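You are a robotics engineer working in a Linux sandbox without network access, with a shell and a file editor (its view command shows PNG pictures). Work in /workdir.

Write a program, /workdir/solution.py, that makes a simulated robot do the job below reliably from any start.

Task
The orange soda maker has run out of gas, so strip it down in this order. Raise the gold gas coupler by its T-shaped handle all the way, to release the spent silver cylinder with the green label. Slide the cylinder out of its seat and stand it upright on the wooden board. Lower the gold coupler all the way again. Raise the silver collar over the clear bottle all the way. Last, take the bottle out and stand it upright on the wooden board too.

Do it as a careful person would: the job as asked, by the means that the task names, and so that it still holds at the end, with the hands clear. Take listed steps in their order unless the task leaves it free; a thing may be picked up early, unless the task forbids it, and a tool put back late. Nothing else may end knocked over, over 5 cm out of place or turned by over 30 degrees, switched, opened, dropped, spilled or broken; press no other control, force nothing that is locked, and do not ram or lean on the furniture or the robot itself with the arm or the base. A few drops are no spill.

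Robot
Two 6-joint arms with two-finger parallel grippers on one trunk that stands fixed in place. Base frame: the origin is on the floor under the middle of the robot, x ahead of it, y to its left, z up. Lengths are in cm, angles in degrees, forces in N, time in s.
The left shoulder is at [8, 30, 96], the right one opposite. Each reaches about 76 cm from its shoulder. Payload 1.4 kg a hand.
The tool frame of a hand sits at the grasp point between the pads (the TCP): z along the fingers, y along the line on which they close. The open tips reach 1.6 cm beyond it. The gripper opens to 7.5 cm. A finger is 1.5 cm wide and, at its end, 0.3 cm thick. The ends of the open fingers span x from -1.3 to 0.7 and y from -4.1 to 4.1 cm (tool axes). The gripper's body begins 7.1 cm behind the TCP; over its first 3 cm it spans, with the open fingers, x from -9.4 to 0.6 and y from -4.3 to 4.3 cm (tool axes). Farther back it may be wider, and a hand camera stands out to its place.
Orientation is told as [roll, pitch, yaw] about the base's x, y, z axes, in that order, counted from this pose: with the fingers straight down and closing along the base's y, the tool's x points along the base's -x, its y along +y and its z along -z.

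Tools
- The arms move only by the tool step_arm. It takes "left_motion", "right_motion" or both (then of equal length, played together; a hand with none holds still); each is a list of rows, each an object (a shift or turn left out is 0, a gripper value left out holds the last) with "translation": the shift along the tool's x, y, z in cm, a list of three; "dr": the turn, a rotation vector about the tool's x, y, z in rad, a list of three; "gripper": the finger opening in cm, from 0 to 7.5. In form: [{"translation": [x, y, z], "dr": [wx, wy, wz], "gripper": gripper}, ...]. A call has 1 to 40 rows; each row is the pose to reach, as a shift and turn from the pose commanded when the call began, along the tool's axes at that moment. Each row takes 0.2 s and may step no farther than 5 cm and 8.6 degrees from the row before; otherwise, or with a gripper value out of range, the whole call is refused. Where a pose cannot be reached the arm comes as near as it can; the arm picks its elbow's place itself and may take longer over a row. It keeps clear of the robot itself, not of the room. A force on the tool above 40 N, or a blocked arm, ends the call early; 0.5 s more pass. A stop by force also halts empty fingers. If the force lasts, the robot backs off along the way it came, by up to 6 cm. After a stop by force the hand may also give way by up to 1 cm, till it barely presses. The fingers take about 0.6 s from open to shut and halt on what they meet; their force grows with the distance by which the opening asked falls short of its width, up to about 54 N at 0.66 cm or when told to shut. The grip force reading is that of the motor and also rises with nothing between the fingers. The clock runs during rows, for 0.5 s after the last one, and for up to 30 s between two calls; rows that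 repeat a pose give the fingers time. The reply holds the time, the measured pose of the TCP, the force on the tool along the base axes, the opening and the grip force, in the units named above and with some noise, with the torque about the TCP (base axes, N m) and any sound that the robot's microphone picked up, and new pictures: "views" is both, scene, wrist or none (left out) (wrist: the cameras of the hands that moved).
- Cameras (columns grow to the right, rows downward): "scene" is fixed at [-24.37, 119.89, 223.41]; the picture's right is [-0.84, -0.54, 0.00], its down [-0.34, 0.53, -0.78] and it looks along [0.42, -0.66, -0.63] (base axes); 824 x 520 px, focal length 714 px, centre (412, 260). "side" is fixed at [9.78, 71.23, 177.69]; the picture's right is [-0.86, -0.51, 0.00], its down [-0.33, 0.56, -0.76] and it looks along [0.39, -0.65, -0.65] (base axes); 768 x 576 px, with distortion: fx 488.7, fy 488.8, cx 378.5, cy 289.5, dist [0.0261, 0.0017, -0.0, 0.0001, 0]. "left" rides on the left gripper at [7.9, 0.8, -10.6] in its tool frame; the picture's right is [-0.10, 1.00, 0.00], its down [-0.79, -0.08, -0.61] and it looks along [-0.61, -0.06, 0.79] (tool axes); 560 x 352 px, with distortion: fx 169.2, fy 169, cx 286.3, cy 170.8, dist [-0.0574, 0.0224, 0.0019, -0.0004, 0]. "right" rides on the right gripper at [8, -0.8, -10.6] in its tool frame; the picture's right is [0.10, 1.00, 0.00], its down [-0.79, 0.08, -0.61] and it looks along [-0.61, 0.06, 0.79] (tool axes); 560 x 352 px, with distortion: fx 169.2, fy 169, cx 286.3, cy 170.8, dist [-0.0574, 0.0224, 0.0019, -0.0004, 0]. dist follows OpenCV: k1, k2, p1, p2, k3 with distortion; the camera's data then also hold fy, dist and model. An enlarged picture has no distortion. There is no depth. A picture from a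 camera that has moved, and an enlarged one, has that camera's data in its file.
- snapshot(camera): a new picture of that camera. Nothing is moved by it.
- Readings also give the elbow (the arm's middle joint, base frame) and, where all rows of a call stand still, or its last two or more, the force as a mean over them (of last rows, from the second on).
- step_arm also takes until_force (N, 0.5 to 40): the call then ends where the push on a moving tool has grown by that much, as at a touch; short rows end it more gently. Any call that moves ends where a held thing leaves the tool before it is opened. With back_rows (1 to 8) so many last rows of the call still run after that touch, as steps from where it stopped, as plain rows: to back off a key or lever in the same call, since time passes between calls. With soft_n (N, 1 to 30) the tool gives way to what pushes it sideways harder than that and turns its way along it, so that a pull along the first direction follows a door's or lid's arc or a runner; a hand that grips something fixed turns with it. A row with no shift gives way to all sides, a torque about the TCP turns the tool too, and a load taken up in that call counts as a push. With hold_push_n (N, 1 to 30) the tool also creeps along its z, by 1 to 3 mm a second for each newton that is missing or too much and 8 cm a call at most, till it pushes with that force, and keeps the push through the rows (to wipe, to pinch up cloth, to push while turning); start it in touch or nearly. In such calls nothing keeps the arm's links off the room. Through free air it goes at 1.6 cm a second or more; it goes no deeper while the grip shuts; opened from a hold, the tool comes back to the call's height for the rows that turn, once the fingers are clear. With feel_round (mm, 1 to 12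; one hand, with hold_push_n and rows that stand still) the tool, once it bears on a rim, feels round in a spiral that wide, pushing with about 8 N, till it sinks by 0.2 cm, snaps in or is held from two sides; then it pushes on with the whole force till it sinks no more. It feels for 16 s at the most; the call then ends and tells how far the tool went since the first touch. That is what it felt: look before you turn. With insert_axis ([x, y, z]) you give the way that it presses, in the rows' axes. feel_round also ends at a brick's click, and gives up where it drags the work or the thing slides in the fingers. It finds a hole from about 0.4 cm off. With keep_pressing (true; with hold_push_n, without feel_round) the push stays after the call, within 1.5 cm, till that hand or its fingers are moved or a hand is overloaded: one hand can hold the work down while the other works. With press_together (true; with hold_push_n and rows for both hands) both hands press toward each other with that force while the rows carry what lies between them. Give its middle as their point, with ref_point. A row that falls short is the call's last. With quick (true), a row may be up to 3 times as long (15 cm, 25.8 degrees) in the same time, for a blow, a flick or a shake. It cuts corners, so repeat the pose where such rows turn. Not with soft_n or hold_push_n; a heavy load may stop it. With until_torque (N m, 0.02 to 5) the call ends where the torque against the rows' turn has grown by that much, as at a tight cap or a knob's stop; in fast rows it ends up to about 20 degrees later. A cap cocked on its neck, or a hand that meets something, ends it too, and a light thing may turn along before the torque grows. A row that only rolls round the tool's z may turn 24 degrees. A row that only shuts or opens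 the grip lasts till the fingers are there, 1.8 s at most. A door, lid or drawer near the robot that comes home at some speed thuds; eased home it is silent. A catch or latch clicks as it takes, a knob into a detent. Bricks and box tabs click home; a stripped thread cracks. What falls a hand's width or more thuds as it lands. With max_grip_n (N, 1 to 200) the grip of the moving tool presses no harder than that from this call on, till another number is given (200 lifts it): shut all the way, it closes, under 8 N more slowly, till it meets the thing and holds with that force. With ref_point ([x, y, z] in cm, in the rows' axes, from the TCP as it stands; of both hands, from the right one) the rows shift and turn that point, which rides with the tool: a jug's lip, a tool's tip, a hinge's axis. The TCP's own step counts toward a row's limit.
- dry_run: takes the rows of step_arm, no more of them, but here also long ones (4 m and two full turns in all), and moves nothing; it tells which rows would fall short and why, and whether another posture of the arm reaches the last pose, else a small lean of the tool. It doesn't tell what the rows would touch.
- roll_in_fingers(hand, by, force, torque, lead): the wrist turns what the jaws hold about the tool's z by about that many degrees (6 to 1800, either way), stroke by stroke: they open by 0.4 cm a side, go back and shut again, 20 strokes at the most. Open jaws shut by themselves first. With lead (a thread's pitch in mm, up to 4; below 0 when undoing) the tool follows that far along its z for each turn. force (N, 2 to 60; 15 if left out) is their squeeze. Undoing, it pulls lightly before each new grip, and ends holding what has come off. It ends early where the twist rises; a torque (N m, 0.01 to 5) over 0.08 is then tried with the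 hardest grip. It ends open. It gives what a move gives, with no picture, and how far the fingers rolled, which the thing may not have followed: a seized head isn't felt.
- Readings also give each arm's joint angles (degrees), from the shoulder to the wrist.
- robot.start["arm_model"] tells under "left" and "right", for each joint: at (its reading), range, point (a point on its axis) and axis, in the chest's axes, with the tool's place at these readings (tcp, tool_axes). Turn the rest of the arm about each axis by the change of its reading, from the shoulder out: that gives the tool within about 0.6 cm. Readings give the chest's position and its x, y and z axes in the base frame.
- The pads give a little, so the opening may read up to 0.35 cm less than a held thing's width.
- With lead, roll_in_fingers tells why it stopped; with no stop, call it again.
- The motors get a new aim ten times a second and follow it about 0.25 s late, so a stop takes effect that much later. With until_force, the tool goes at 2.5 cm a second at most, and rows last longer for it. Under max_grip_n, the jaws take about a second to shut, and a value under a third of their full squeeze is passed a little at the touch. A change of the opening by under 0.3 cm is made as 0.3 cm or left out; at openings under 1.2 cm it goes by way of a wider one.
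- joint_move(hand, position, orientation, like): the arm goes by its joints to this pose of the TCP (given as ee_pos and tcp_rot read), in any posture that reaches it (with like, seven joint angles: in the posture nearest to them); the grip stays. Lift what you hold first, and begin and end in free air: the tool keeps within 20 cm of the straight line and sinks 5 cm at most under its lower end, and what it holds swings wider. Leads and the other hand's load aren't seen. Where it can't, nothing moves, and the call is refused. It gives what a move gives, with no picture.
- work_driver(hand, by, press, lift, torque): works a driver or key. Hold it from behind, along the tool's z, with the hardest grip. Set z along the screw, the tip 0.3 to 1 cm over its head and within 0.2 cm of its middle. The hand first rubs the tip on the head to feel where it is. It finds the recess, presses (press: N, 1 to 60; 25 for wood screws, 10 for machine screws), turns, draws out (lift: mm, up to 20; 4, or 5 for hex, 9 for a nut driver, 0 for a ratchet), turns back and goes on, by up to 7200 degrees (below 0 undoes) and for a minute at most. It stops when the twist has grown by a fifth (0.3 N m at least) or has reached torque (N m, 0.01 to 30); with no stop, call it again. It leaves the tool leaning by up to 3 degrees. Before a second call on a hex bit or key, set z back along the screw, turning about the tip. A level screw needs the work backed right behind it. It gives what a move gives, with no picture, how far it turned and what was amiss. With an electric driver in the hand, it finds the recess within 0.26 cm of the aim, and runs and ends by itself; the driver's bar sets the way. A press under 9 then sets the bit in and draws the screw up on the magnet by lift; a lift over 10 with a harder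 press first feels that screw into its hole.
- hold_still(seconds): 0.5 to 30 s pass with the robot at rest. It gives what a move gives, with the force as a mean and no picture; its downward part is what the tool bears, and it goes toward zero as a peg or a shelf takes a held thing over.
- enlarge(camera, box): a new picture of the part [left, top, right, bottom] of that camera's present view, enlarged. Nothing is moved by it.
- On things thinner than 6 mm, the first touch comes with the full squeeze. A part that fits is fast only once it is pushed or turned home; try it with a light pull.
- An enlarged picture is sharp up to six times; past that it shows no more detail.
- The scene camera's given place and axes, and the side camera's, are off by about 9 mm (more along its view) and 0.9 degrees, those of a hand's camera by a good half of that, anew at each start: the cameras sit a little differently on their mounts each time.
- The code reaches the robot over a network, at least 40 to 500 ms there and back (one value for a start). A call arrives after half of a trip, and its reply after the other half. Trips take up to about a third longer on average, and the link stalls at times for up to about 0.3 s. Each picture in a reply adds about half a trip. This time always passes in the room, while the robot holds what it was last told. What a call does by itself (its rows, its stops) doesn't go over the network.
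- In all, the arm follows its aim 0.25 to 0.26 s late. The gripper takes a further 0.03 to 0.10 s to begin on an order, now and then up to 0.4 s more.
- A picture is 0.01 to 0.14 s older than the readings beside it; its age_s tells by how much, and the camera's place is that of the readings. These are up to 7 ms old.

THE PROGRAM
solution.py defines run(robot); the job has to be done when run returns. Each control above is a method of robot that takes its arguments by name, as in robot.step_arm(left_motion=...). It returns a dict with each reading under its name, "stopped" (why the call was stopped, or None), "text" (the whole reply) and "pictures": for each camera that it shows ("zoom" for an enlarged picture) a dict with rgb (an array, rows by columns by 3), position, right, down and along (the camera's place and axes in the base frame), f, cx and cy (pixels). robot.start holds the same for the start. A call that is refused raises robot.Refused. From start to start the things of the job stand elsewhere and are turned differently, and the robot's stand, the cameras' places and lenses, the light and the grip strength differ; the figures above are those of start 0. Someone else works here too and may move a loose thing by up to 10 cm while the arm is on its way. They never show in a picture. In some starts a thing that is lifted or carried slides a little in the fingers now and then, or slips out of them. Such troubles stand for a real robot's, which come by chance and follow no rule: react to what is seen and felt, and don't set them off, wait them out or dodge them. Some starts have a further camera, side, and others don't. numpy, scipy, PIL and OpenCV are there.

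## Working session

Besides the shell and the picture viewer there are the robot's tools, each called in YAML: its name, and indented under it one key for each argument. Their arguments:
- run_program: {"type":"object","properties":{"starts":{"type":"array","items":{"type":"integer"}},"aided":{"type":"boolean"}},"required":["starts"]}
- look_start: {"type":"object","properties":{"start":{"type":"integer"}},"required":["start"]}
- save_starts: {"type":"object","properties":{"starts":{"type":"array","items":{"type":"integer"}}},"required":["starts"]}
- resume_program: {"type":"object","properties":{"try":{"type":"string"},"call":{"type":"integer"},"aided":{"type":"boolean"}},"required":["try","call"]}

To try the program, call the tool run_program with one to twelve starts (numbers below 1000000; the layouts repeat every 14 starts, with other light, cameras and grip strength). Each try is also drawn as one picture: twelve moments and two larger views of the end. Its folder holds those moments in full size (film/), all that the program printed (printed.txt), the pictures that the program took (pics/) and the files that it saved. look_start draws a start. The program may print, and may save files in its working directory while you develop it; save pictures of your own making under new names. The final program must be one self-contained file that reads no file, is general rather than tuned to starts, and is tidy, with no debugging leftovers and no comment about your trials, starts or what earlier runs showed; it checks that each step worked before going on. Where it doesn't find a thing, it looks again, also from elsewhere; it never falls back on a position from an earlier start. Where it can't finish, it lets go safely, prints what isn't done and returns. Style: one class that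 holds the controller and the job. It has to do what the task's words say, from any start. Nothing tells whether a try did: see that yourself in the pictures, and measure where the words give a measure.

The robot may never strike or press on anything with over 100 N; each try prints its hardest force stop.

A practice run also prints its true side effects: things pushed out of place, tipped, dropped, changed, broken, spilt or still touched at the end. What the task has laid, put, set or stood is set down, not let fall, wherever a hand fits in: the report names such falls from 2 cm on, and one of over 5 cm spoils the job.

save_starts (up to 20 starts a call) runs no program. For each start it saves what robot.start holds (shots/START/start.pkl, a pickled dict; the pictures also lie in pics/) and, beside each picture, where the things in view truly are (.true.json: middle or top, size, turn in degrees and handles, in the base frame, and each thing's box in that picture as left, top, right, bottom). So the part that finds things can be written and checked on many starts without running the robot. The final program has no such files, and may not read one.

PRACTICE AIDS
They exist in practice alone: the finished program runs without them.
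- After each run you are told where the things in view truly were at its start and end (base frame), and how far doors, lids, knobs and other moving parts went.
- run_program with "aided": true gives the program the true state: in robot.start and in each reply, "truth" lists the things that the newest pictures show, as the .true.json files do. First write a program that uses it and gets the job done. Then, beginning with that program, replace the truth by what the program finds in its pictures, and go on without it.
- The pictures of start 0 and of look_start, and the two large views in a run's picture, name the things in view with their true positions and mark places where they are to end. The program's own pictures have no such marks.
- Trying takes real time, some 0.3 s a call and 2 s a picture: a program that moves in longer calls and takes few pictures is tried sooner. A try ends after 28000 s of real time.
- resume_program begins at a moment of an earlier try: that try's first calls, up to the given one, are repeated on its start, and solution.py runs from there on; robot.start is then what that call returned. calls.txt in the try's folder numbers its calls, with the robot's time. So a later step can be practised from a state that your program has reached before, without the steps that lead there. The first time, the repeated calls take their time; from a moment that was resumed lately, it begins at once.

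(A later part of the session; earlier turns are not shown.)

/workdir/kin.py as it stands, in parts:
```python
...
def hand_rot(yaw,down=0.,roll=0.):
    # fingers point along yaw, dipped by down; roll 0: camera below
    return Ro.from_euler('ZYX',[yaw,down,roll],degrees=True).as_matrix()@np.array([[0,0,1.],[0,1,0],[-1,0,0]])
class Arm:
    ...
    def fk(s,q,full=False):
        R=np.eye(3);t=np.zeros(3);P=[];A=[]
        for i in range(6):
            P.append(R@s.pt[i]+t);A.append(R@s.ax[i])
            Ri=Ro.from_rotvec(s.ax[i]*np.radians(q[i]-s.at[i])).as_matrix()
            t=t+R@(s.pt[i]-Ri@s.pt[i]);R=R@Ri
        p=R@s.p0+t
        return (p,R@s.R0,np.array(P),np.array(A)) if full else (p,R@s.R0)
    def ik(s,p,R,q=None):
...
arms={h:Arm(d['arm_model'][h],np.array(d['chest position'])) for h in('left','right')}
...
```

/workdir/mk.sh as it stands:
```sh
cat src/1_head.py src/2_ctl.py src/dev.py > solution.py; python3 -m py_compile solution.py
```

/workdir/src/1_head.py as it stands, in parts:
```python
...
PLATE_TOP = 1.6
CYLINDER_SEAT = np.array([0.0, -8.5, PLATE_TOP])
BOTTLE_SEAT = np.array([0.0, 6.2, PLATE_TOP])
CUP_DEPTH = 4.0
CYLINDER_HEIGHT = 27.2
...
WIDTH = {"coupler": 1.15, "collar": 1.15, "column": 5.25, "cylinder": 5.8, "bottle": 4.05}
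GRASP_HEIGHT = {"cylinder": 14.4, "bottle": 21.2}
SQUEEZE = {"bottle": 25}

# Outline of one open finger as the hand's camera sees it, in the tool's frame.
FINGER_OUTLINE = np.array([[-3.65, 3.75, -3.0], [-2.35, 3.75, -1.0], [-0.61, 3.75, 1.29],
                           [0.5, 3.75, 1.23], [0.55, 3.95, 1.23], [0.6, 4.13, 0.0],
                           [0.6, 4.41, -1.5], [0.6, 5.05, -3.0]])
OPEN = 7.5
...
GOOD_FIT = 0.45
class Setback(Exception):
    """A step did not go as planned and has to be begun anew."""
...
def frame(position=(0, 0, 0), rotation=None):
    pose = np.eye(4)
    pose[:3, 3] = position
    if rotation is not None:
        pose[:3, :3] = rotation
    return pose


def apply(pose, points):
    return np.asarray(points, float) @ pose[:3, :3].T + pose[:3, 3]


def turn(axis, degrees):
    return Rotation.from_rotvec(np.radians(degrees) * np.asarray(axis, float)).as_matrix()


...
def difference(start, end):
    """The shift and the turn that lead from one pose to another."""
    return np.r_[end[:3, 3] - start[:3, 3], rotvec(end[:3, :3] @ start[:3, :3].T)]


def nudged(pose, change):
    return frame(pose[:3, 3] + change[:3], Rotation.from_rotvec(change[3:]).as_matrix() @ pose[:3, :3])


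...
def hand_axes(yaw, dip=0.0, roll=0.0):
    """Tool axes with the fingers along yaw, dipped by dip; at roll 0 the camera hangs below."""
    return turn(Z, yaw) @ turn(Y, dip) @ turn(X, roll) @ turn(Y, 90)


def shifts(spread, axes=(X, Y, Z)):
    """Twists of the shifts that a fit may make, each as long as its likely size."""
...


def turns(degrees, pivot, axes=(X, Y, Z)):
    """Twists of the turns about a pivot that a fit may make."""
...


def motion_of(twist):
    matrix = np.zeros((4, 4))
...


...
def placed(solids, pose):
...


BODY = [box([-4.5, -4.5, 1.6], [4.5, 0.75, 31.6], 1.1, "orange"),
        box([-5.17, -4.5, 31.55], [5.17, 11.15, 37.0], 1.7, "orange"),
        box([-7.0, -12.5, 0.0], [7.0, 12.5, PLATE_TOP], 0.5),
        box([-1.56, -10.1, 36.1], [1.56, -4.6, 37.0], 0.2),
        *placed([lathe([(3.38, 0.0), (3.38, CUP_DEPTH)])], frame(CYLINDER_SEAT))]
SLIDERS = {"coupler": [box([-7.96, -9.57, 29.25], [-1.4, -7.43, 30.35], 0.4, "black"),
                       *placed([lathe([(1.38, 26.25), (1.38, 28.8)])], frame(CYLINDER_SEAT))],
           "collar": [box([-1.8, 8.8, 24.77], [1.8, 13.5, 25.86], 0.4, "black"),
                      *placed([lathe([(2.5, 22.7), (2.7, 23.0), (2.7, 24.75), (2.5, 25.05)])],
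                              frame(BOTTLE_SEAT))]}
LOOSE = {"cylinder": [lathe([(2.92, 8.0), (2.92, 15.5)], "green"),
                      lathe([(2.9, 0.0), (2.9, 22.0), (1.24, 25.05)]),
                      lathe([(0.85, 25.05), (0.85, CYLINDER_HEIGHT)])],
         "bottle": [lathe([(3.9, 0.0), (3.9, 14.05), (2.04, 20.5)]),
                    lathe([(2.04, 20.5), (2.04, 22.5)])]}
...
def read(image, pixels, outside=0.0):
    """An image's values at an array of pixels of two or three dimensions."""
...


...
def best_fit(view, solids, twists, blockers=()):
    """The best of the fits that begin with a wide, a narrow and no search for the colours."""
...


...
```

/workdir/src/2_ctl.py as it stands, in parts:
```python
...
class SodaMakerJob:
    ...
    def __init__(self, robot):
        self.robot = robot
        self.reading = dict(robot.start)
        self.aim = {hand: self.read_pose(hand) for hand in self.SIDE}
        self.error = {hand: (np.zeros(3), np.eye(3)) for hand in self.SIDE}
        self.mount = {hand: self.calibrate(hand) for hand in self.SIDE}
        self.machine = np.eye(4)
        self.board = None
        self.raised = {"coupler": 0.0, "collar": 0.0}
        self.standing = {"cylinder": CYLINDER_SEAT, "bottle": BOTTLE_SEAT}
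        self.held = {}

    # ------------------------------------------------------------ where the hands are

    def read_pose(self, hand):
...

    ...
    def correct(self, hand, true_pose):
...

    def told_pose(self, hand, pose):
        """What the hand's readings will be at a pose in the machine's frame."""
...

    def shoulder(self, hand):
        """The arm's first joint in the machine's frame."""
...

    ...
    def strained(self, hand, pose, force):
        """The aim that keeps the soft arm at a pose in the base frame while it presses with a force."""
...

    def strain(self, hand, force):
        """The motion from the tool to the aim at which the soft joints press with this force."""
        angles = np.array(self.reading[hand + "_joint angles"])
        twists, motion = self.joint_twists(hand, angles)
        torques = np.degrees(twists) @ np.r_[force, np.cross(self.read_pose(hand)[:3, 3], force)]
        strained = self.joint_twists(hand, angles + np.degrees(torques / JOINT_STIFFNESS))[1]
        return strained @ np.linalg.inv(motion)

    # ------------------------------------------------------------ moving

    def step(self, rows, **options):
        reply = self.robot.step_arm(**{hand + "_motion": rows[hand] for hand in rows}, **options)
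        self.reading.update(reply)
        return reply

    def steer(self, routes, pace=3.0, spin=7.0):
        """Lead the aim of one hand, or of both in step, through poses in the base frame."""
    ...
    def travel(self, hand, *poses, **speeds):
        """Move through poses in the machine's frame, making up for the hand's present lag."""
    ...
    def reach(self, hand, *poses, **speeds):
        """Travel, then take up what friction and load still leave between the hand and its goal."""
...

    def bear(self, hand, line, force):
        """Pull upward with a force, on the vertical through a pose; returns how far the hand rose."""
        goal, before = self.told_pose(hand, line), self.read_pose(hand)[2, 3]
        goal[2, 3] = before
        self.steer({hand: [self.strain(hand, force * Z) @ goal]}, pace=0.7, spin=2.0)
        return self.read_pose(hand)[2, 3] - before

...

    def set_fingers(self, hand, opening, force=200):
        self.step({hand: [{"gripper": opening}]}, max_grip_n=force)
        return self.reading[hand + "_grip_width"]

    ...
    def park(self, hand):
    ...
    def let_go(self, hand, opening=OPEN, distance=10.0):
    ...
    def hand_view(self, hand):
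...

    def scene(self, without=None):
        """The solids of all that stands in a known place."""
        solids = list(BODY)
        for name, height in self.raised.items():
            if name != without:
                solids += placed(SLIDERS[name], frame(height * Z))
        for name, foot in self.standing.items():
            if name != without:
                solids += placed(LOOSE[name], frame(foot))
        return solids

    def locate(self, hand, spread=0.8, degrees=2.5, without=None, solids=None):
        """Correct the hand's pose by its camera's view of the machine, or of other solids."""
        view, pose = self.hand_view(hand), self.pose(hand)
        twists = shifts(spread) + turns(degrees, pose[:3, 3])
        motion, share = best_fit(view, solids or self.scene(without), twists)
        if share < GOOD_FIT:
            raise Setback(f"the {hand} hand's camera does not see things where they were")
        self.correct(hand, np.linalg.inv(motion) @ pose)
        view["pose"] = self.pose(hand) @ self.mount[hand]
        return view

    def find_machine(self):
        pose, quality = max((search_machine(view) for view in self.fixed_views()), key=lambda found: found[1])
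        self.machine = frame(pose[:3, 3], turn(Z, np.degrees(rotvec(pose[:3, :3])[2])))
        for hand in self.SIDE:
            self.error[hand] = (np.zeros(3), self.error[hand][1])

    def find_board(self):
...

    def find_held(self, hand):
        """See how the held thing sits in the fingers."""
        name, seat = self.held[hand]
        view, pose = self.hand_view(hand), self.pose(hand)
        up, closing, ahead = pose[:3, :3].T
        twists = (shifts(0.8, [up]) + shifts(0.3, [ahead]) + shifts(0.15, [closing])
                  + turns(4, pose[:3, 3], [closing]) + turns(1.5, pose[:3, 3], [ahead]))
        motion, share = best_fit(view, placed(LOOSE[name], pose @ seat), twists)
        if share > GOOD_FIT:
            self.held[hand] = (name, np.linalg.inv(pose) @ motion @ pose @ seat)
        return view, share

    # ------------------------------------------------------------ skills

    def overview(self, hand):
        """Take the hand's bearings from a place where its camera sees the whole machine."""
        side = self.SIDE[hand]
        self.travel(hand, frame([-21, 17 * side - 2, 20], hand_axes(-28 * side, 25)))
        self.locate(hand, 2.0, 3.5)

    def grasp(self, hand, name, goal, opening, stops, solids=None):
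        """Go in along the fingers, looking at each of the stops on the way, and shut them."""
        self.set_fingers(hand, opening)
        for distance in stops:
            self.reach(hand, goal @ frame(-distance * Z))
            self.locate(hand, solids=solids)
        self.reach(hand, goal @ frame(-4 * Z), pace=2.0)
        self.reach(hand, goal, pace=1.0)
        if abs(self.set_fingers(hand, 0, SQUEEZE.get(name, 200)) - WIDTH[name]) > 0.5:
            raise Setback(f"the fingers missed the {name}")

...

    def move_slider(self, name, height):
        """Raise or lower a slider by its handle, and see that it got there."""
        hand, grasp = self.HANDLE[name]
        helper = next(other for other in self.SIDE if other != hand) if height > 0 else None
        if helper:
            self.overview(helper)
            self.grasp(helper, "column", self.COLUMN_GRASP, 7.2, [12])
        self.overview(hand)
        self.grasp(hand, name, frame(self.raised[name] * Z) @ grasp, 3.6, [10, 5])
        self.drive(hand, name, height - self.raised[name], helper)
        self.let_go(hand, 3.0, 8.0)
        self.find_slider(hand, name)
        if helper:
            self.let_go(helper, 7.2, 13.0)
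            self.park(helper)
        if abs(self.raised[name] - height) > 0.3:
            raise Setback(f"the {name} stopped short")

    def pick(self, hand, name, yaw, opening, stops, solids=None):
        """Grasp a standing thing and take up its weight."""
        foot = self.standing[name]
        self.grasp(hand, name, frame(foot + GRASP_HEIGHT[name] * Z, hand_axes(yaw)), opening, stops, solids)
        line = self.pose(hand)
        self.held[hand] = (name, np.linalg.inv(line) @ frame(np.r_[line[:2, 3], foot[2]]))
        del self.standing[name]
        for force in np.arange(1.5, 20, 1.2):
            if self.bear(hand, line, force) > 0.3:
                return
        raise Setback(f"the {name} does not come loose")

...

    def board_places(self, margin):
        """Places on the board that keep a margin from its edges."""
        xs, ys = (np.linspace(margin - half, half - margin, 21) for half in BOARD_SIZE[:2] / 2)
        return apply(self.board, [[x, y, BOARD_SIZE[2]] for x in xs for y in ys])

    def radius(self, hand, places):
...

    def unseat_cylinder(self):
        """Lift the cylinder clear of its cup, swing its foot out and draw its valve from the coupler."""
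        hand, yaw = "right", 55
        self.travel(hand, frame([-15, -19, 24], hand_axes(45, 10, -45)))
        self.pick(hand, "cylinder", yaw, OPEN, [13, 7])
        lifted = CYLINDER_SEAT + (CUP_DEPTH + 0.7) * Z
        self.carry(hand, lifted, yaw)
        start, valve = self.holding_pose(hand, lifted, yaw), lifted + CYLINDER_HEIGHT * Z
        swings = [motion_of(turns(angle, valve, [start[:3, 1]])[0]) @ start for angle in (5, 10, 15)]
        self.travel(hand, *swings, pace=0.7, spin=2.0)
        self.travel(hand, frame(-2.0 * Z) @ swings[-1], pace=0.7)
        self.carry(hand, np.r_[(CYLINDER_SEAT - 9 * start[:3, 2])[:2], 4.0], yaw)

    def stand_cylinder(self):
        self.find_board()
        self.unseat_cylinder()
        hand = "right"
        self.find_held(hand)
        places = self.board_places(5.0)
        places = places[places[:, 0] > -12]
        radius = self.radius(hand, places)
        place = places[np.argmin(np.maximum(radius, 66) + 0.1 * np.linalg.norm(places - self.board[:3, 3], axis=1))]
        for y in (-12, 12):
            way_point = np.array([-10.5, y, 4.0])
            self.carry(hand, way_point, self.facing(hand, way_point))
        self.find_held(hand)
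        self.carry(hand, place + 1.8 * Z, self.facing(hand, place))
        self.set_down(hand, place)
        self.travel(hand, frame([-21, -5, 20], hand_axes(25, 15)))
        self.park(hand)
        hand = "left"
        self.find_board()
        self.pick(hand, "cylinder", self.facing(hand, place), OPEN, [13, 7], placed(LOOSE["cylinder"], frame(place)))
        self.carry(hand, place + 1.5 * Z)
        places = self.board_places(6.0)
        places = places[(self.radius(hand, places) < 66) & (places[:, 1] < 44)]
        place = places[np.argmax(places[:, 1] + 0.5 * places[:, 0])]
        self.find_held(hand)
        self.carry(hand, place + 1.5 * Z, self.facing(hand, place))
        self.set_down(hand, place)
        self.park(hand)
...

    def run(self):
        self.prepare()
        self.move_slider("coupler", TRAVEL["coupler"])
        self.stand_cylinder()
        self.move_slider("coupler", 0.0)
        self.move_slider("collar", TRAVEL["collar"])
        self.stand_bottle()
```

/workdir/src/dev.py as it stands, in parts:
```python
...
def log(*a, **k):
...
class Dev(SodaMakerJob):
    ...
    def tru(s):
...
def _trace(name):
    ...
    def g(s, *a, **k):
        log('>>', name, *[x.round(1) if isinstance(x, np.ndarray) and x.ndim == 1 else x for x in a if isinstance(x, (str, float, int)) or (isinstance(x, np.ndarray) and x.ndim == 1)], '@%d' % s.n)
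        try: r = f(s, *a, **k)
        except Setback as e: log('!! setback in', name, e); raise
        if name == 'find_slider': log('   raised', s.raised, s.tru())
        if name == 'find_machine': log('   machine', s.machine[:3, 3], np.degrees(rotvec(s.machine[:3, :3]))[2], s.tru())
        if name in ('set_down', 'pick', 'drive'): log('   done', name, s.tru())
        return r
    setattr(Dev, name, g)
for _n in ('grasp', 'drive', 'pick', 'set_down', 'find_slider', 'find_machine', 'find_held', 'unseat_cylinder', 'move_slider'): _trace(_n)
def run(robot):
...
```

```bash
cd /workdir && cat > t4.py <<'EOF'
from kin import *
np.set_printoptions(precision=0,suppress=True,linewidth=170)
K=np.array([80,80,80,40,10,10.])
def C(h,p,R,W=14.5):
    q,e=arms[h].ik(np.array(p,float),R); pc,Rc,P,A=arms[h].fk(q,True)
    J=np.vstack([np.cross(A,pc-P).T/100,A.T]); dq=np.degrees(J[2]*W/K); qa=q+dq
    lim=arms[h].lim; ok=e<.1 and (qa>lim[:,0]).all() and (qa<lim[:,1]).all()
    return q,ok,np.linalg.norm(arms[h].fk(qa)[0]-pc)
if __name__=='__main__':
  print(arms['right'].lim.tolist(), arms['right'].pt.tolist(), arms['right'].p0)
  for name,h,p,yaws in (('seat','right',[0,-8.5,20],(45,55,65,70,75,80,85)),('out','right',[-4,-16,16],(45,55,65,70,75,80)),('front0','right',[-11,0,16],(45,55,65,75,85)),('front12','right',[-11,12,16],(55,65,75,85,95)),('front24','right',[-11,24,18],(55,65,75,85,95)),
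     ('front0','left',[-11,0,16],(-30,-45,-60,-75,-90)),('front12','left',[-11,12,16],(-15,-30,-45,-60,-75,-90)),('board','left',[-6,38,18],(-70,-60,-45,-30,0,30,45,60))):
    print(name,h,yaws)
    for m in([53,-9,91],[58,-9,91],[63,-14,91],[63,-9,91],[63,-4,91],[68,-4,91]):
        print('  ',m[:2],'  '.join('%4.1f%s(%3d)'%(l,' ' if ok else 'x',q[4]-90) for q,ok,l in (C(h,np.add(m,p),hand_rot(y)) for y in yaws)))
EOF
python3 t4.py
```

```text
[[-148.0, 173.0], [-88.0, 118.0], [2.0, 175.0], [-88.0, 88.0], [2.0, 178.0], [-118.0, 118.0]] [[6.0, -29.99, 91.89999999999999], [8.0, -29.979999999999997, 95.99], [19.9, -29.919999999999998, 119.56], [44.1, -29.81, 112.44999999999999], [48.05, -29.79, 105.05], [44.1, -29.84, 101.52]] [ 40. -30.  88.]
seat right (45, 55, 65, 70, 75, 80, 85)
   [53, -9]  8.6 (-43)   7.7 (-56)   6.9 (-68)   6.5 (-74)   6.2 (-79)   5.9 (-85)   7.4x(-88)
   [58, -9]  9.5 (-43)   8.6 (-56)   7.8 (-68)   7.5 (-73)   7.1 (-79)   6.8 (-84)   6.7x(-88)
   [63, -14]  9.9 (-50)   9.1 (-62)   8.3 (-73)   8.0 (-79)   7.7 (-84)   7.5x(-88)   8.0x(-88)
   [63, -9] 10.5 (-44)   9.7 (-56)   8.9 (-67)   8.5 (-73)   8.2 (-78)   7.8 (-84)   7.7x(-88)
   [63, -4] 11.2 (-37)  10.4 (-50)   9.5 (-62)   9.1 (-67)   8.8 (-73)   8.4 (-78)   8.1 (-84)
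   [68, -4] 12.3 (-38)  11.5 (-50)  10.6 (-62)  10.1 (-68)   9.6x(-73)   9.0x(-78)   8.6x(-82)
out right (45, 55, 65, 70, 75, 80)
   [53, -9]  6.6 (-57)   5.7 (-69)   5.0 (-80)   4.8 (-85)   7.9x(-88)   9.1x(-88)
   [58, -9]  7.5 (-55)   6.7 (-67)   6.0 (-78)   5.7 (-84)   5.6x(-88)   9.6x(-88)
   [63, -14]  8.1 (-60)   7.3 (-72)   6.7 (-83)   6.5x(-88)   9.3x(-88)   9.4x(-88)
   [63, -9]  8.6 (-54)   7.8 (-66)   7.1 (-77)   6.8 (-82)   6.5x(-87)   9.4x(-88)
   [63, -4]  9.2 (-47)   8.3 (-59)   7.6 (-71)   7.2 (-76)   6.9 (-82)   6.7 (-87)
   [68, -4] 10.3 (-47)   9.5 (-59)   8.7 (-70)   8.3 (-76)   8.0 (-81)   7.8 (-86)
front0 right (45, 55, 65, 75, 85)
   [53, -9]  8.5 (-24)   7.6 (-39)   6.6 (-53)   5.7 (-66)   5.0 (-77)
   [58, -9]  9.0 (-27)   8.1 (-41)   7.2 (-55)   6.3 (-67)   5.6 (-78)
   [63, -14]  8.8 (-37)   7.9 (-51)   7.0 (-63)   6.3 (-75)   5.7 (-85)
   [63, -9]  9.6 (-29)   8.8 (-43)   7.9 (-56)   7.1 (-68)   6.4 (-79)
   [63, -4] 10.4 (-22)   9.7 (-36)   8.8 (-49)   8.0 (-61)   7.2 (-73)
   [68, -4] 11.2 (-25)  10.5 (-38)   9.7 (-51)   8.8 (-62)   8.1 (-74)
front12 right (55, 65, 75, 85, 95)
   [53, -9]  9.8 (-18)   9.1 (-33)   8.2 (-46)   7.4 (-59)   6.6 (-71)
   [58, -9] 10.3 (-23)   9.6 (-37)   8.7 (-50)   7.9 (-62)   7.1 (-73)
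   [63, -14] 10.1 (-33)   9.2 (-46)   8.4 (-59)   7.6 (-70)   7.0 (-81)
   [63, -9] 11.0 (-27)  10.2 (-40)   9.4 (-52)   8.6 (-64)   7.9 (-75)
   [63, -4] 11.9 (-21)  11.3 (-34)  10.5 (-47)   9.6 (-59)   8.9 (-70)
   [68, -4] 12.7 (-24)  12.0 (-37)  11.2 (-49)  10.4 (-61)   9.6 (-72)
front24 right (55, 65, 75, 85, 95)
   [53, -9] 12.0 ( -5)  11.6 (-19)  11.0 (-32)  10.2 (-45)   9.3 (-57)
   [58, -9] 12.6 (-10)  12.2 (-23)  11.5 (-36)  10.7 (-49)   9.8 (-61)
   [63, -14] 12.4 (-19)  11.8 (-32)  11.0 (-45)  10.1 (-57)   9.3 (-68)
   [63, -9] 13.4 (-14)  12.8 (-27)  12.1 (-40)  11.3 (-52)  10.4 (-64)
   [63, -4] 14.4 (-10)  14.0 (-23)  13.3 (-35)  12.4 (-48)  11.4 (-59)
   [68, -4] 15.2 (-13)  14.6 (-26)  13.8 (-38)  12.7x(-50)  11.5x(-60)
front0 left (-30, -45, -60, -75, -90)
   [53, -9] 10.3 ( 24)  10.9 (  3)  10.6 (-18)   9.6 (-39)   8.3 (-58)
   [58, -9] 11.3 ( 19)  11.7 ( -2)  11.2 (-23)  10.0 (-42)   8.8 (-61)
   [63, -14] 13.0 ( 18)  13.3 ( -1)  12.9 (-21)  11.8 (-41)  10.6 (-59)
   [63, -9] 12.3 ( 14)  12.5 ( -6)  11.8 (-26)  10.7 (-46)   9.5 (-64)
   [63, -4] 11.7 (  9)  11.7 (-11)  10.8 (-32)   9.6 (-51)   8.4 (-69)
   [68, -4] 12.7 (  5)  12.5 (-15)  11.6 (-35)  10.4 (-53)   9.2 (-71)
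front12 left (-15, -30, -45, -60, -75, -90)
   [53, -9]  8.5 ( 33)   9.4 ( 10)   9.4 (-12)   8.3 (-35)   7.0 (-55)   5.7 (-73)
   [58, -9]  9.5 ( 27)  10.2 (  5)   9.9 (-17)   8.8 (-38)   7.5 (-58)   6.3 (-75)
   [63, -14] 10.8 ( 27)  11.5 (  6)  11.3 (-14)  10.4 (-34)   9.2 (-54)   8.0 (-71)
   [63, -9] 10.5 ( 22)  11.0 (  0)  10.6 (-21)   9.5 (-41)   8.2 (-60)   7.1 (-77)
   [63, -4] 10.3 ( 15)  10.5 ( -6)   9.8 (-28)   8.5 (-48)   7.3 (-66)   6.3 (-83)
   [68, -4] 11.3 ( 11)  11.3 ( -9)  10.6 (-30)   9.4 (-49)   8.1 (-67)   7.2 (-83)
board left (-70, -60, -45, -30, 0, 30, 45, 60)
   [53, -9]  8.1x(-88)   4.7 (-82)   5.8 (-65)   7.3 (-45)   9.2 (  2)   7.0 ( 49)   5.6 ( 68)   4.5 ( 85)
   [58, -9]  5.4x(-88)   5.6 (-79)   6.8 (-62)   8.1 (-43)   9.8 (  1)   7.9 ( 46)   6.6 ( 65)   5.5 ( 82)
   [63, -14]  6.5 (-81)   7.1 (-71)   8.4 (-53)   9.7 (-33)  10.6 (  9)   8.5 ( 51)   7.3 ( 69)   6.3 ( 85)
   [63, -9]  6.1x(-87)   6.7 (-77)   7.8 (-60)   9.1 (-41)  10.7 (  1)   8.9 ( 44)   7.6 ( 63)   6.5 ( 79)
   [63, -4]  9.3x(-88)   6.4 (-83)   7.4 (-66)   8.7 (-48)  10.7 ( -6)   9.4 ( 36)   8.1 ( 56)   6.9 ( 73)
   [68, -4]  8.9x(-88)   7.5 (-81)   8.6 (-64)   9.8 (-46)  11.7 ( -5)  10.5 ( 35)   9.2 ( 54)   8.0 ( 72)
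```

```bash
cd /workdir && python3 - <<'EOF'
s=open('src/2_ctl.py').read()
def cut(s,a,b,new=''):
    i=s.index(a); j=s.index(b,i) if b else len(s)
    return s[:i]+new+s[j:]
s=s.replace("        self.held = {}\n","        self.held = {}\n        self.weight = dict(USUAL_WEIGHT)\n")
s=cut(s,'    def strain(self','    # ------------------------------------------------------------ moving','''    def sag(self, hand):
        """How far the hand sinks for each newton that it bears."""
        pose = self.read_pose(hand)
        return (self.strained(hand, pose, Z) - pose)[2, 3]

''')
s=cut(s,'    def bear(self','    def set_fingers','''    def hop(self, hand, *stages):
        """Move through stages of (pose, upward force, rows) in a single call.

        Under a heavy load the soft arm hangs too far below its aim to rest in the air,
        so such a move has to lead from one support to the next without a break.
        """
        pose = self.pose(hand)
        force = (self.aim[hand] - self.read_pose(hand))[2, 3] / self.sag(hand)
        aims = []
        for goal, final_force, count in stages:
            for share in np.arange(1, count + 1) / count:
                between = self.told_pose(hand, nudged(pose, share * difference(pose, goal)))
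                aims.append(self.strained(hand, between, (force + share * (final_force - force)) * Z))
            pose, force = goal, final_force
        self.steer({hand: aims}, pace=4.9, spin=8.4)

    def relax(self, *hands):
        self.steer({hand: [self.read_pose(hand)] for hand in hands}, pace=1.5)

''')
s=cut(s,'    def locate(self','    def find_machine','''    def locate(self, hand, spread=0.8, degrees=2.5, without=None):
        """Correct the hand's pose by its camera's view of the machine."""
        view, pose = self.hand_view(hand), self.pose(hand)
        twists = shifts(spread) + turns(degrees, pose[:3, 3])
        motion, share = best_fit(view, self.scene(without, apart=False), twists, self.apart())
        if share < GOOD_FIT:
            raise Setback(f"the {hand} hand's camera does not see the machine where it was")
        self.correct(hand, np.linalg.inv(motion) @ pose)
        view["pose"] = self.pose(hand) @ self.mount[hand]
        return view

''')
s=cut(s,'    def scene(self','    def locate(self','''    def seated(self, name):
        return name in self.standing and np.linalg.norm(self.standing[name] - SEAT[name]) < 1.5

    def apart(self, without=None):
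        """The solids of the things that stand away from the machine."""
        return [part for name, foot in self.standing.items() if name != without and not self.seated(name)
                for part in placed(LOOSE[name], frame(foot))]

    def scene(self, without=None, apart=True):
        """The solids of the machine with all that it holds, and of what stands apart from it."""
        solids = BODY + (self.apart(without) if apart else [])
        for name, height in self.raised.items():
            if name != without:
                solids += placed(SLIDERS[name], frame(height * Z))
        for name in self.standing:
            if name != without and self.seated(name):
                solids += placed(LOOSE[name], frame(SEAT[name]))
        return solids

''')
s=s.replace('self.standing = {"cylinder": CYLINDER_SEAT, "bottle": BOTTLE_SEAT}','self.standing = dict(SEAT)')
s=cut(s,'    def find_held','    # ------------------------------------------------------------ skills','''    def find_standing(self, view, name):
        """See just where a thing stands that is away from the machine."""
        foot = self.standing[name]
        motion, share = best_fit(view, placed(LOOSE[name], frame(foot)), shifts(1.0, (X, Y)), self.scene(name))
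        if share < GOOD_FIT:
            raise Setback(f"the {name} does not stand where it was")
        self.standing[name] = apply(motion, foot)

    def find_held(self, hand):
        """See how the held thing sits in the fingers."""
        name, seat = self.held[hand]
        view, pose = self.hand_view(hand), self.pose(hand)
        up, closing, ahead = pose[:3, :3].T
        twists = (shifts(0.8, [up]) + shifts(0.3, [ahead]) + shifts(0.15, [closing])
                  + turns(4, pose[:3, 3], [closing]) + turns(1.5, pose[:3, 3], [ahead]))
        motion, share = best_fit(view, placed(LOOSE[name], pose @ seat), twists)
        if share > GOOD_FIT:
            self.held[hand] = (name, np.linalg.inv(pose) @ motion @ pose @ seat)

''')
s=cut(s,'    def grasp(self','    def move_slider','''    def grasp(self, hand, name, goal, opening, stops):
        """Go in along the fingers, looking at each of the stops on the way, and shut them."""
        self.set_fingers(hand, opening)
        for distance in stops:
            self.reach(hand, goal @ frame(-distance * Z))
            view = self.locate(hand)
            if name in self.standing and not self.seated(name):
                before = self.standing[name]
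                self.find_standing(view, name)
                goal = frame(self.standing[name] - before) @ goal
        self.reach(hand, goal @ frame(-4 * Z), pace=2.0)
        self.reach(hand, goal, pace=1.0)
        if abs(self.set_fingers(hand, 0, SQUEEZE.get(name, 200)) - WIDTH[name]) > 0.5:
            raise Setback(f"the fingers missed the {name}")

    def drive(self, hand, name, way, helper):
        """Drive the gripped slider a way up or down to its stop, by ever firmer strokes.

        The pull slants through the column's foot, and a helper holds against it.
        """
        sense, lever = np.sign(way), self.pose(hand)[:3, 3] - [-2.5, -2.5, 0]
        pull = sense * self.machine[:3, :3] @ (lever / lever[2])
        start = {each: self.read_pose(each) for each in self.SIDE}
        force, gone = 6.0, 0.0
        while force < 35:
            shares = np.array([0.25, 0.5, 0.75, 1, 1, 1, 1, 0.75, 0.5, 0.25, 0])
            forces = 3 + shares * (force - 3)
            routes = {hand: [self.strained(hand, frame(sense * (gone + 1.5 * share) * Z) @ start[hand], size * pull)
                             for share, size in zip(shares, forces)]}
            if helper:
                routes[helper] = [self.strained(helper, start[helper], -size * pull - 2 * Z) for size in forces]
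            self.steer(routes, pace=4.5, spin=8.0)
            gain = sense * (self.read_pose(hand) - start[hand])[2, 3] - gone
            gone += gain
            self.raised[name] += sense * gain
            if gain < 0.15 and gone > abs(way) - 0.5:
                break
            if gain < 1.0:
                force += 3
        self.relax(*routes)

''')
s=cut(s,'    def pick(self','    def board_places','''    def pick(self, hand, name, yaw, opening, stops):
        """Grasp a standing thing."""
        self.grasp(hand, name, frame(self.standing[name] + GRASP_HEIGHT[name] * Z, hand_axes(yaw)), opening, stops)
        pose, foot = self.pose(hand), self.standing.pop(name)
        self.held[hand] = (name, np.linalg.inv(pose) @ frame(np.r_[pose[:2, 3], foot[2]]))
        self.find_held(hand)

    def holding(self, hand, foot, yaw):
        """The hand's pose, pointing along a yaw, that has the held thing upright with its foot at a place."""
        seat = self.held[hand][1]
        own_yaw = np.degrees(np.arctan2(seat[2, 1], seat[2, 0]))
        return frame(foot, turn(Z, yaw - own_yaw)) @ np.linalg.inv(seat)

    def foot(self, hand):
        return (self.pose(hand) @ self.held[hand][1])[:3, 3]

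    def facing(self, hand, place):
        """The yaw at which the hand points from its shoulder to a place."""
        x, y, _ = place - self.shoulder(hand)
        return np.degrees(np.arctan2(y, x))

    def hover(self, hand, pose, count=3):
        """Hold the thing at a pose, and learn its weight from how far the hand misses that."""
        name = self.held[hand][0]
        for _ in range(12):
            self.hop(hand, (pose, self.weight[name], count))
            miss, count = (pose - self.pose(hand))[2, 3], 2
            if abs(miss) < 0.35:
                return
            self.weight[name] += np.clip(miss, -1.2, 1.2) / self.sag(hand)
        raise Setback(f"the {name} does not come loose")

    def weigh(self, hand, pose):
        """Learn the held thing's weight from a move up and a move down, so that friction cancels."""
        name, misses = self.held[hand][0], []
        for rise in (1.0, -1.0):
            goal = frame(rise * Z) @ pose
            self.hop(hand, (goal, self.weight[name], 3))
            misses.append((goal - self.pose(hand))[2, 3])
        self.weight[name] += np.mean(misses) / self.sag(hand)

    def landing(self, hand, place, yaw):
        """The stages that lower the held thing gently onto a place and hand its weight over."""
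        pose = self.holding(hand, place, yaw)
        return (frame(-1.0 * Z) @ pose, self.weight[self.held[hand][0]], 6), (pose, -2.0, 6)

    def release(self, hand, level, yaw):
        """Right the thing that has been set down, and let go of it."""
        self.find_held(hand)
        name, foot = self.held[hand][0], self.foot(hand)
        self.hop(hand, (self.holding(hand, foot, yaw), -1.0, 3))
        self.relax(hand)
        self.standing[name] = np.r_[self.foot(hand)[:2], level]
        self.let_go(hand, distance=11.0)

''')
s=cut(s,'    def unseat_cylinder','    def run(self','''    def unseat_cylinder(self):
        """Lean the cylinder until its valve clears the coupler, and draw it up out of its cup."""
        hand, seat = "right", SEAT["cylinder"]
        yaw = self.facing(hand, seat) + 43
        self.travel(hand, frame([-15, -19, 24], hand_axes(45, 10, -45)))
        self.pick(hand, "cylinder", yaw, OPEN, [13, 7])
        foot, weight = self.foot(hand), self.weight["cylinder"]
        leaning = motion_of(turns(7, foot, [X])[0]) @ self.holding(hand, foot, yaw)
        self.reach(hand, leaning, pace=0.6, spin=2.0)
        yaw = self.facing(hand, OUTSIDE) + 45
        outside = self.holding(hand, OUTSIDE, yaw)
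        self.hop(hand, (leaning, weight - 2, 5), (frame([0, -1.3, 7.0]) @ leaning, weight, 9),
                 (frame([-3, -7, 7.0]) @ leaning, weight, 6), (frame(2 * Z) @ outside, weight, 5), (outside, weight, 3))
        self.weigh(hand, outside)
        self.find_held(hand)
        stages = [(self.holding(hand, [WAYSIDE[0], y, 2.0], yaw), self.weight["cylinder"], count)
                  for y, yaw, count in ((-15, yaw, 5), (WAYSIDE[1], 65, 16))]
        self.hop(hand, *stages, *self.landing(hand, WAYSIDE, 65))
        self.release(hand, 0.0, 65)
        self.travel(hand, frame([-22, -12, 22], hand_axes(35, 15)))
        self.park(hand)

    def stand_cylinder(self):
        self.unseat_cylinder()
        hand = "left"
        self.find_board()
        places = self.board_places(5.5)
        places = places[(self.radius(hand, places) < 62) & (places[:, 1] < 44)]
        place = places[np.argmax(places[:, 1] + 0.7 * places[:, 0])]
        yaw = self.facing(hand, self.standing["cylinder"]) - 30
        self.pick(hand, "cylinder", yaw, OPEN, [13, 7])
        foot, weight = self.foot(hand), self.weight["cylinder"]
        final_yaw = self.facing(hand, place) - 48
        self.hop(hand, (self.holding(hand, foot, yaw), weight - 2, 5),
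                 (self.holding(hand, foot + 4.5 * Z, yaw), weight, 5),
                 (self.holding(hand, np.r_[foot[0], 20, 4.5], yaw), weight, 6),
                 (self.holding(hand, place + 2.2 * Z, final_yaw), weight, 12), *self.landing(hand, place, final_yaw))
        self.release(hand, place[2], final_yaw)
        self.park(hand)
        self.find_board()
        self.find_standing(self.locate(hand), "cylinder")

    def stand_bottle(self):
        hand, seat, yaw = "left", SEAT["bottle"], -10
        self.overview(hand)
        self.pick(hand, "bottle", yaw, 6.0, [12, 6])
        self.hover(hand, self.holding(hand, self.foot(hand) + 1.0 * Z, yaw))
        self.hover(hand, self.holding(hand, seat + [-8.0, 5.0, 1.2], yaw), 8)
        self.find_held(hand)
        places = self.board_places(7.0)
        place = places[np.argmin(np.linalg.norm(places - [-5, 26, 0], axis=1))]
        self.hover(hand, self.holding(hand, seat + [-9.0, 6.0, 2.4], yaw))
        yaw = self.facing(hand, place)
        self.hover(hand, self.holding(hand, place + 1.6 * Z, yaw), 12)
        self.hop(hand, *self.landing(hand, place, yaw))
        self.release(hand, place[2], yaw)
        self.park(hand)
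        self.find_board()
        self.find_standing(self.locate(hand), "bottle")

''')
s=s.replace('''        self.move_slider("coupler", 0.0)
''','''        self.move_slider("coupler", 0.0)
        self.park("right")
''')
open('src/2_ctl.py','w').write(s)
h=open('src/1_head.py').read()
h=h.replace('''CYLINDER_SEAT = np.array([0.0, -8.5, PLATE_TOP])
BOTTLE_SEAT = np.array([0.0, 6.2, PLATE_TOP])
''','''SEAT = {"cylinder": np.array([0.0, -8.5, PLATE_TOP]), "bottle": np.array([0.0, 6.2, PLATE_TOP])}
''').replace('CYLINDER_SEAT','SEAT["cylinder"]').replace('BOTTLE_SEAT','SEAT["bottle"]')
h=h.replace('SQUEEZE = {"bottle": 25}\n','''SQUEEZE = {"bottle": 25}
USUAL_WEIGHT = {"cylinder": 14.3, "bottle": 1.0}  # N, as the arm's sag shows it
OUTSIDE = np.array([-8.0, -17.5, 3.0])  # where the cylinder is clear of the machine
WAYSIDE = np.array([-11.3, 7.0, 0.0])  # where the right hand leaves it for the left one
''')
open('src/1_head.py','w').write(h)
d=open('src/dev.py').read()
d=d.replace("if name in ('set_down', 'pick', 'drive'): log('   done', name, s.tru())","if name in ('release', 'pick', 'drive', 'weigh', 'hover', 'hop'): log('   done', name, {k: round(float(v), 1) for k, v in s.weight.items()} if name in ('weigh', 'hover') else '', *[s.foot(h).round(1) for h in s.held], s.tru())\n        if name == 'find_standing': log('   standing', s.standing[a[1]].round(1), s.tru())")
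d=d.replace("'pick', 'set_down', 'find_slider'","'pick', 'release', 'weigh', 'hover', 'hop', 'find_standing', 'find_slider'")
d=d.replace("        log('>>', name,","        if name not in ('hop', 'find_held', 'find_standing', 'hover', 'weigh'): log('>>', name,")
open('src/dev.py','w').write(d)
EOF
sh mk.sh && python3 -c "import solution" && rm -f log.txt; grep -n "let_go\|def move_slider" src/2_ctl.py
```

```text
155:    def let_go(self, hand, opening=OPEN, distance=10.0):
300:    def move_slider(self, name, height):
310:        self.let_go(hand, 3.0, 8.0)
313:            self.let_go(helper, 7.2, 13.0)
371:        self.let_go(hand, distance=11.0)
```

run_program:
  starts: [1,4]
  aided: true

```text
start 1: the program ran to its end; ended at 96 s after 48 calls; force stops 0; side effects: none; picture: runs/018_start1/film.png
truly, at the start (base frame, cm): gas coupler middle [55.7, -17.5, 121.3], slid to -0.0 (shut 0.0, open 5.2); gas cylinder middle [58.0, -17.5, 106.2], turned 180.0 degrees; wooden board middle [56.6, 26.9, 92.1], turned 179.0 degrees; soda maker collar middle [58.0, -1.6, 116.6], slid to 4.5 (shut 0.0, open 4.5); soda bottle middle [58.0, -2.8, 103.8], turned 180.0 degrees; dish cloth middle [53.2, -53.2, 91.1], its own corners [[43.8, -43.4, 91.1], [43.3, -62.1, 91.1], [62.1, -62.7, 91.1], [62.6, -44.1, 91.1]], 100% lying open; cutlery drawer middle [65.7, 23.0, 77.1], slid to 0.0 (shut 0.0, open 41.0); candle drawer middle [65.4, -42.0, 76.9], slid to 0.0 (shut 0.0, open 41.0); ice drawer middle [68.0, -43.0, 95.5], slid to 0.0 (shut 0.0, open 14.0); soda maker middle [58.0, -9.0, 109.5], turned 180.0 degrees; ice button middle [62.5, -37.0, 113.0], slid to -0.0 (shut 0.0, open 0.2); milk jug middle [60.3, 52.1, 96.0], turned -80.0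 degrees; wrapping drawer middle [65.7, 23.0, 61.2], slid to 0.0 (shut 0.0, open 41.0)
truly, at the end (base frame, cm): gas coupler middle [55.8, -18.0, 126.4], slid to 5.2 (shut 0.0, open 5.2); gas cylinder middle [58.1, -18.0, 106.2], turned -179.0 degrees; wooden board middle [56.6, 26.9, 92.1], turned 179.0 degrees; soda maker collar middle [57.9, -2.0, 116.6], slid to 4.5 (shut 0.0, open 4.5); soda bottle middle [57.9, -3.3, 103.8], turned -179.0 degrees; fizz button middle [58.0, -4.5, 128.3], slid to -0.0 (shut 0.0, open 0.2); ice button middle [62.5, -37.0, 113.0], slid to -0.0 (shut 0.0, open 0.2); soda maker middle [58.0, -9.5, 109.5], turned -179.0 degrees; old filter cartridge middle [78.0, -8.0, 116.9], turned -90.0 degrees; ice maker middle [79.0, -43.0, 104.5], turned -90.0 degrees; milk jug middle [60.3, 52.1, 96.0], turned -80.0 degrees; ice drawer middle [68.0, -43.0, 95.5], slid to 0.0 (shut 0.0, open 14.0); water filter middle [78.5, -8.0, 106.0], turned -90.0 degrees
truly, parts that move: gas coupler slides from 0 (shut) to 52 (open) mm: -0 at the start, -0 to 52 on the way, 52 at the end; soda maker collar slides from 0 (shut) to 45 (open) mm: 45 at the start, 45 to 45 on the way, 45 at the end; cutlery drawer slides from 0 (shut) to 410 (open) mm: 0 at the start, 0 to 0 on the way, 0 at the end; candle drawer slides from 0 (shut) to 410 (open) mm: 0 at the start, 0 to 0 on the way, 0 at the end; ice drawer slides from 0 (shut) to 140 (open) mm: 0 at the start, 0 to 0 on the way, 0 at the end; ice button slides from 0 (shut) to 2 (open) mm: -0 at the start, -0 to -0 on the way, -0 at the end; wrapping drawer slides from 0 (shut) to 410 (open) mm: 0 at the start, 0 to 0 on the way, 0 at the end; fizz button slides from 0 (shut) to 2 (open) mm: -0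 at the start, -0 to -0 on the way, -0 at the end

start 4: the program ran to its end; ended at 68 s after 35 calls; force stops 1, the hardest at 40 N; side effects: soda maker is still touched; soda coupler is still touched; picture: runs/018_start4/film.png
truly, at the start (base frame, cm): gas coupler middle [65.7, -12.5, 121.3], slid to -0.0 (shut 0.0, open 5.2); gas cylinder middle [68.0, -12.5, 106.2], turned 180.0 degrees; wooden board middle [67.7, 29.8, 92.1], turned 179.0 degrees; soda maker collar middle [68.0, 3.4, 116.6], slid to 4.5 (shut 0.0, open 4.5); soda bottle middle [68.0, 2.2, 103.8], turned 180.0 degrees; dish cloth middle [63.2, -48.2, 91.1], its own corners [[53.8, -38.4, 91.1], [53.3, -57.1, 91.1], [72.1, -57.7, 91.1], [72.6, -39.1, 91.1]], 100% lying open; cutlery drawer middle [75.7, 28.0, 77.1], slid to 0.0 (shut 0.0, open 41.0); candle drawer middle [75.4, -37.0, 76.9], slid to 0.0 (shut 0.0, open 41.0); ice drawer middle [78.0, -38.0, 95.5], slid to 0.0 (shut 0.0, open 14.0); ice button middle [72.5, -32.0, 113.0], slid to -0.0 (shut 0.0, open 0.2); milk jug middle [70.3, 57.1, 96.0], turned -80.0 degrees; soda maker middle [68.0, -4.0, 109.5], turned 180.0 degrees
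truly, at the end (base frame, cm): gas coupler middle [65.6, -13.2, 126.5], slid to 5.2 (shut 0.0, open 5.2); gas cylinder middle [67.9, -13.2, 106.2], turned 179.0 degrees; wooden board middle [67.7, 29.8, 92.1], turned 179.0 degrees; soda maker collar middle [68.0, 2.7, 116.6], slid to 4.5 (shut 0.0, open 4.5); soda bottle middle [68.0, 1.5, 103.9], turned 179.0 degrees; soda maker middle [67.9, -4.7, 109.5], turned 180.0 degrees; fizz button middle [68.0, 0.3, 128.3], slid to -0.0 (shut 0.0, open 0.2); ice button middle [72.5, -32.0, 113.0], slid to -0.0 (shut 0.0, open 0.2); old filter cartridge middle [88.0, -3.0, 116.9], turned -90.0 degrees; water filter middle [88.5, -3.0, 106.0], turned -90.0 degrees; new filter cartridge middle [94.0, 9.5, 96.7], turned -90.0 degrees; ice drawer middle [78.0, -38.0, 95.5], slid to 0.0 (shut 0.0, open 14.0); ice maker middle [89.0, -38.0, 104.5], turned -90.0 degrees; water jug middle [95.6, 16.2, 98.5], turned -70.0 degrees; candle drawer middle [75.4, -37.0, 76.9], slid to 0.0 (shut 0.0, open 41.0); dish cloth middle [63.2, -48.2, 91.1], its own corners [[53.8, -38.4, 91.1], [53.3, -57.1, 91.1], [72.1, -57.7, 91.1], [72.6, -39.1, 91.1]], 100% lying open
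truly, parts that move: gas coupler slides from 0 (shut) to 52 (open) mm: -0 at the start, -0 to 52 on the way, 52 at the end; soda maker collar slides from 0 (shut) to 45 (open) mm: 45 at the start, 45 to 45 on the way, 45 at the end; cutlery drawer slides from 0 (shut) to 410 (open) mm: 0 at the start, 0 to 0 on the way, 0 at the end; candle drawer slides from 0 (shut) to 410 (open) mm: 0 at the start, 0 to 0 on the way, 0 at the end; ice drawer slides from 0 (shut) to 140 (open) mm: 0 at the start, 0 to 0 on the way, 0 at the end; ice button slides from 0 (shut) to 2 (open) mm: -0 at the start, -0 to -0 on the way, -0 at the end; fizz button slides from 0 (shut) to 2 (open) mm: -0 at the start, -0 to -0 on the way, -0 at the end
```

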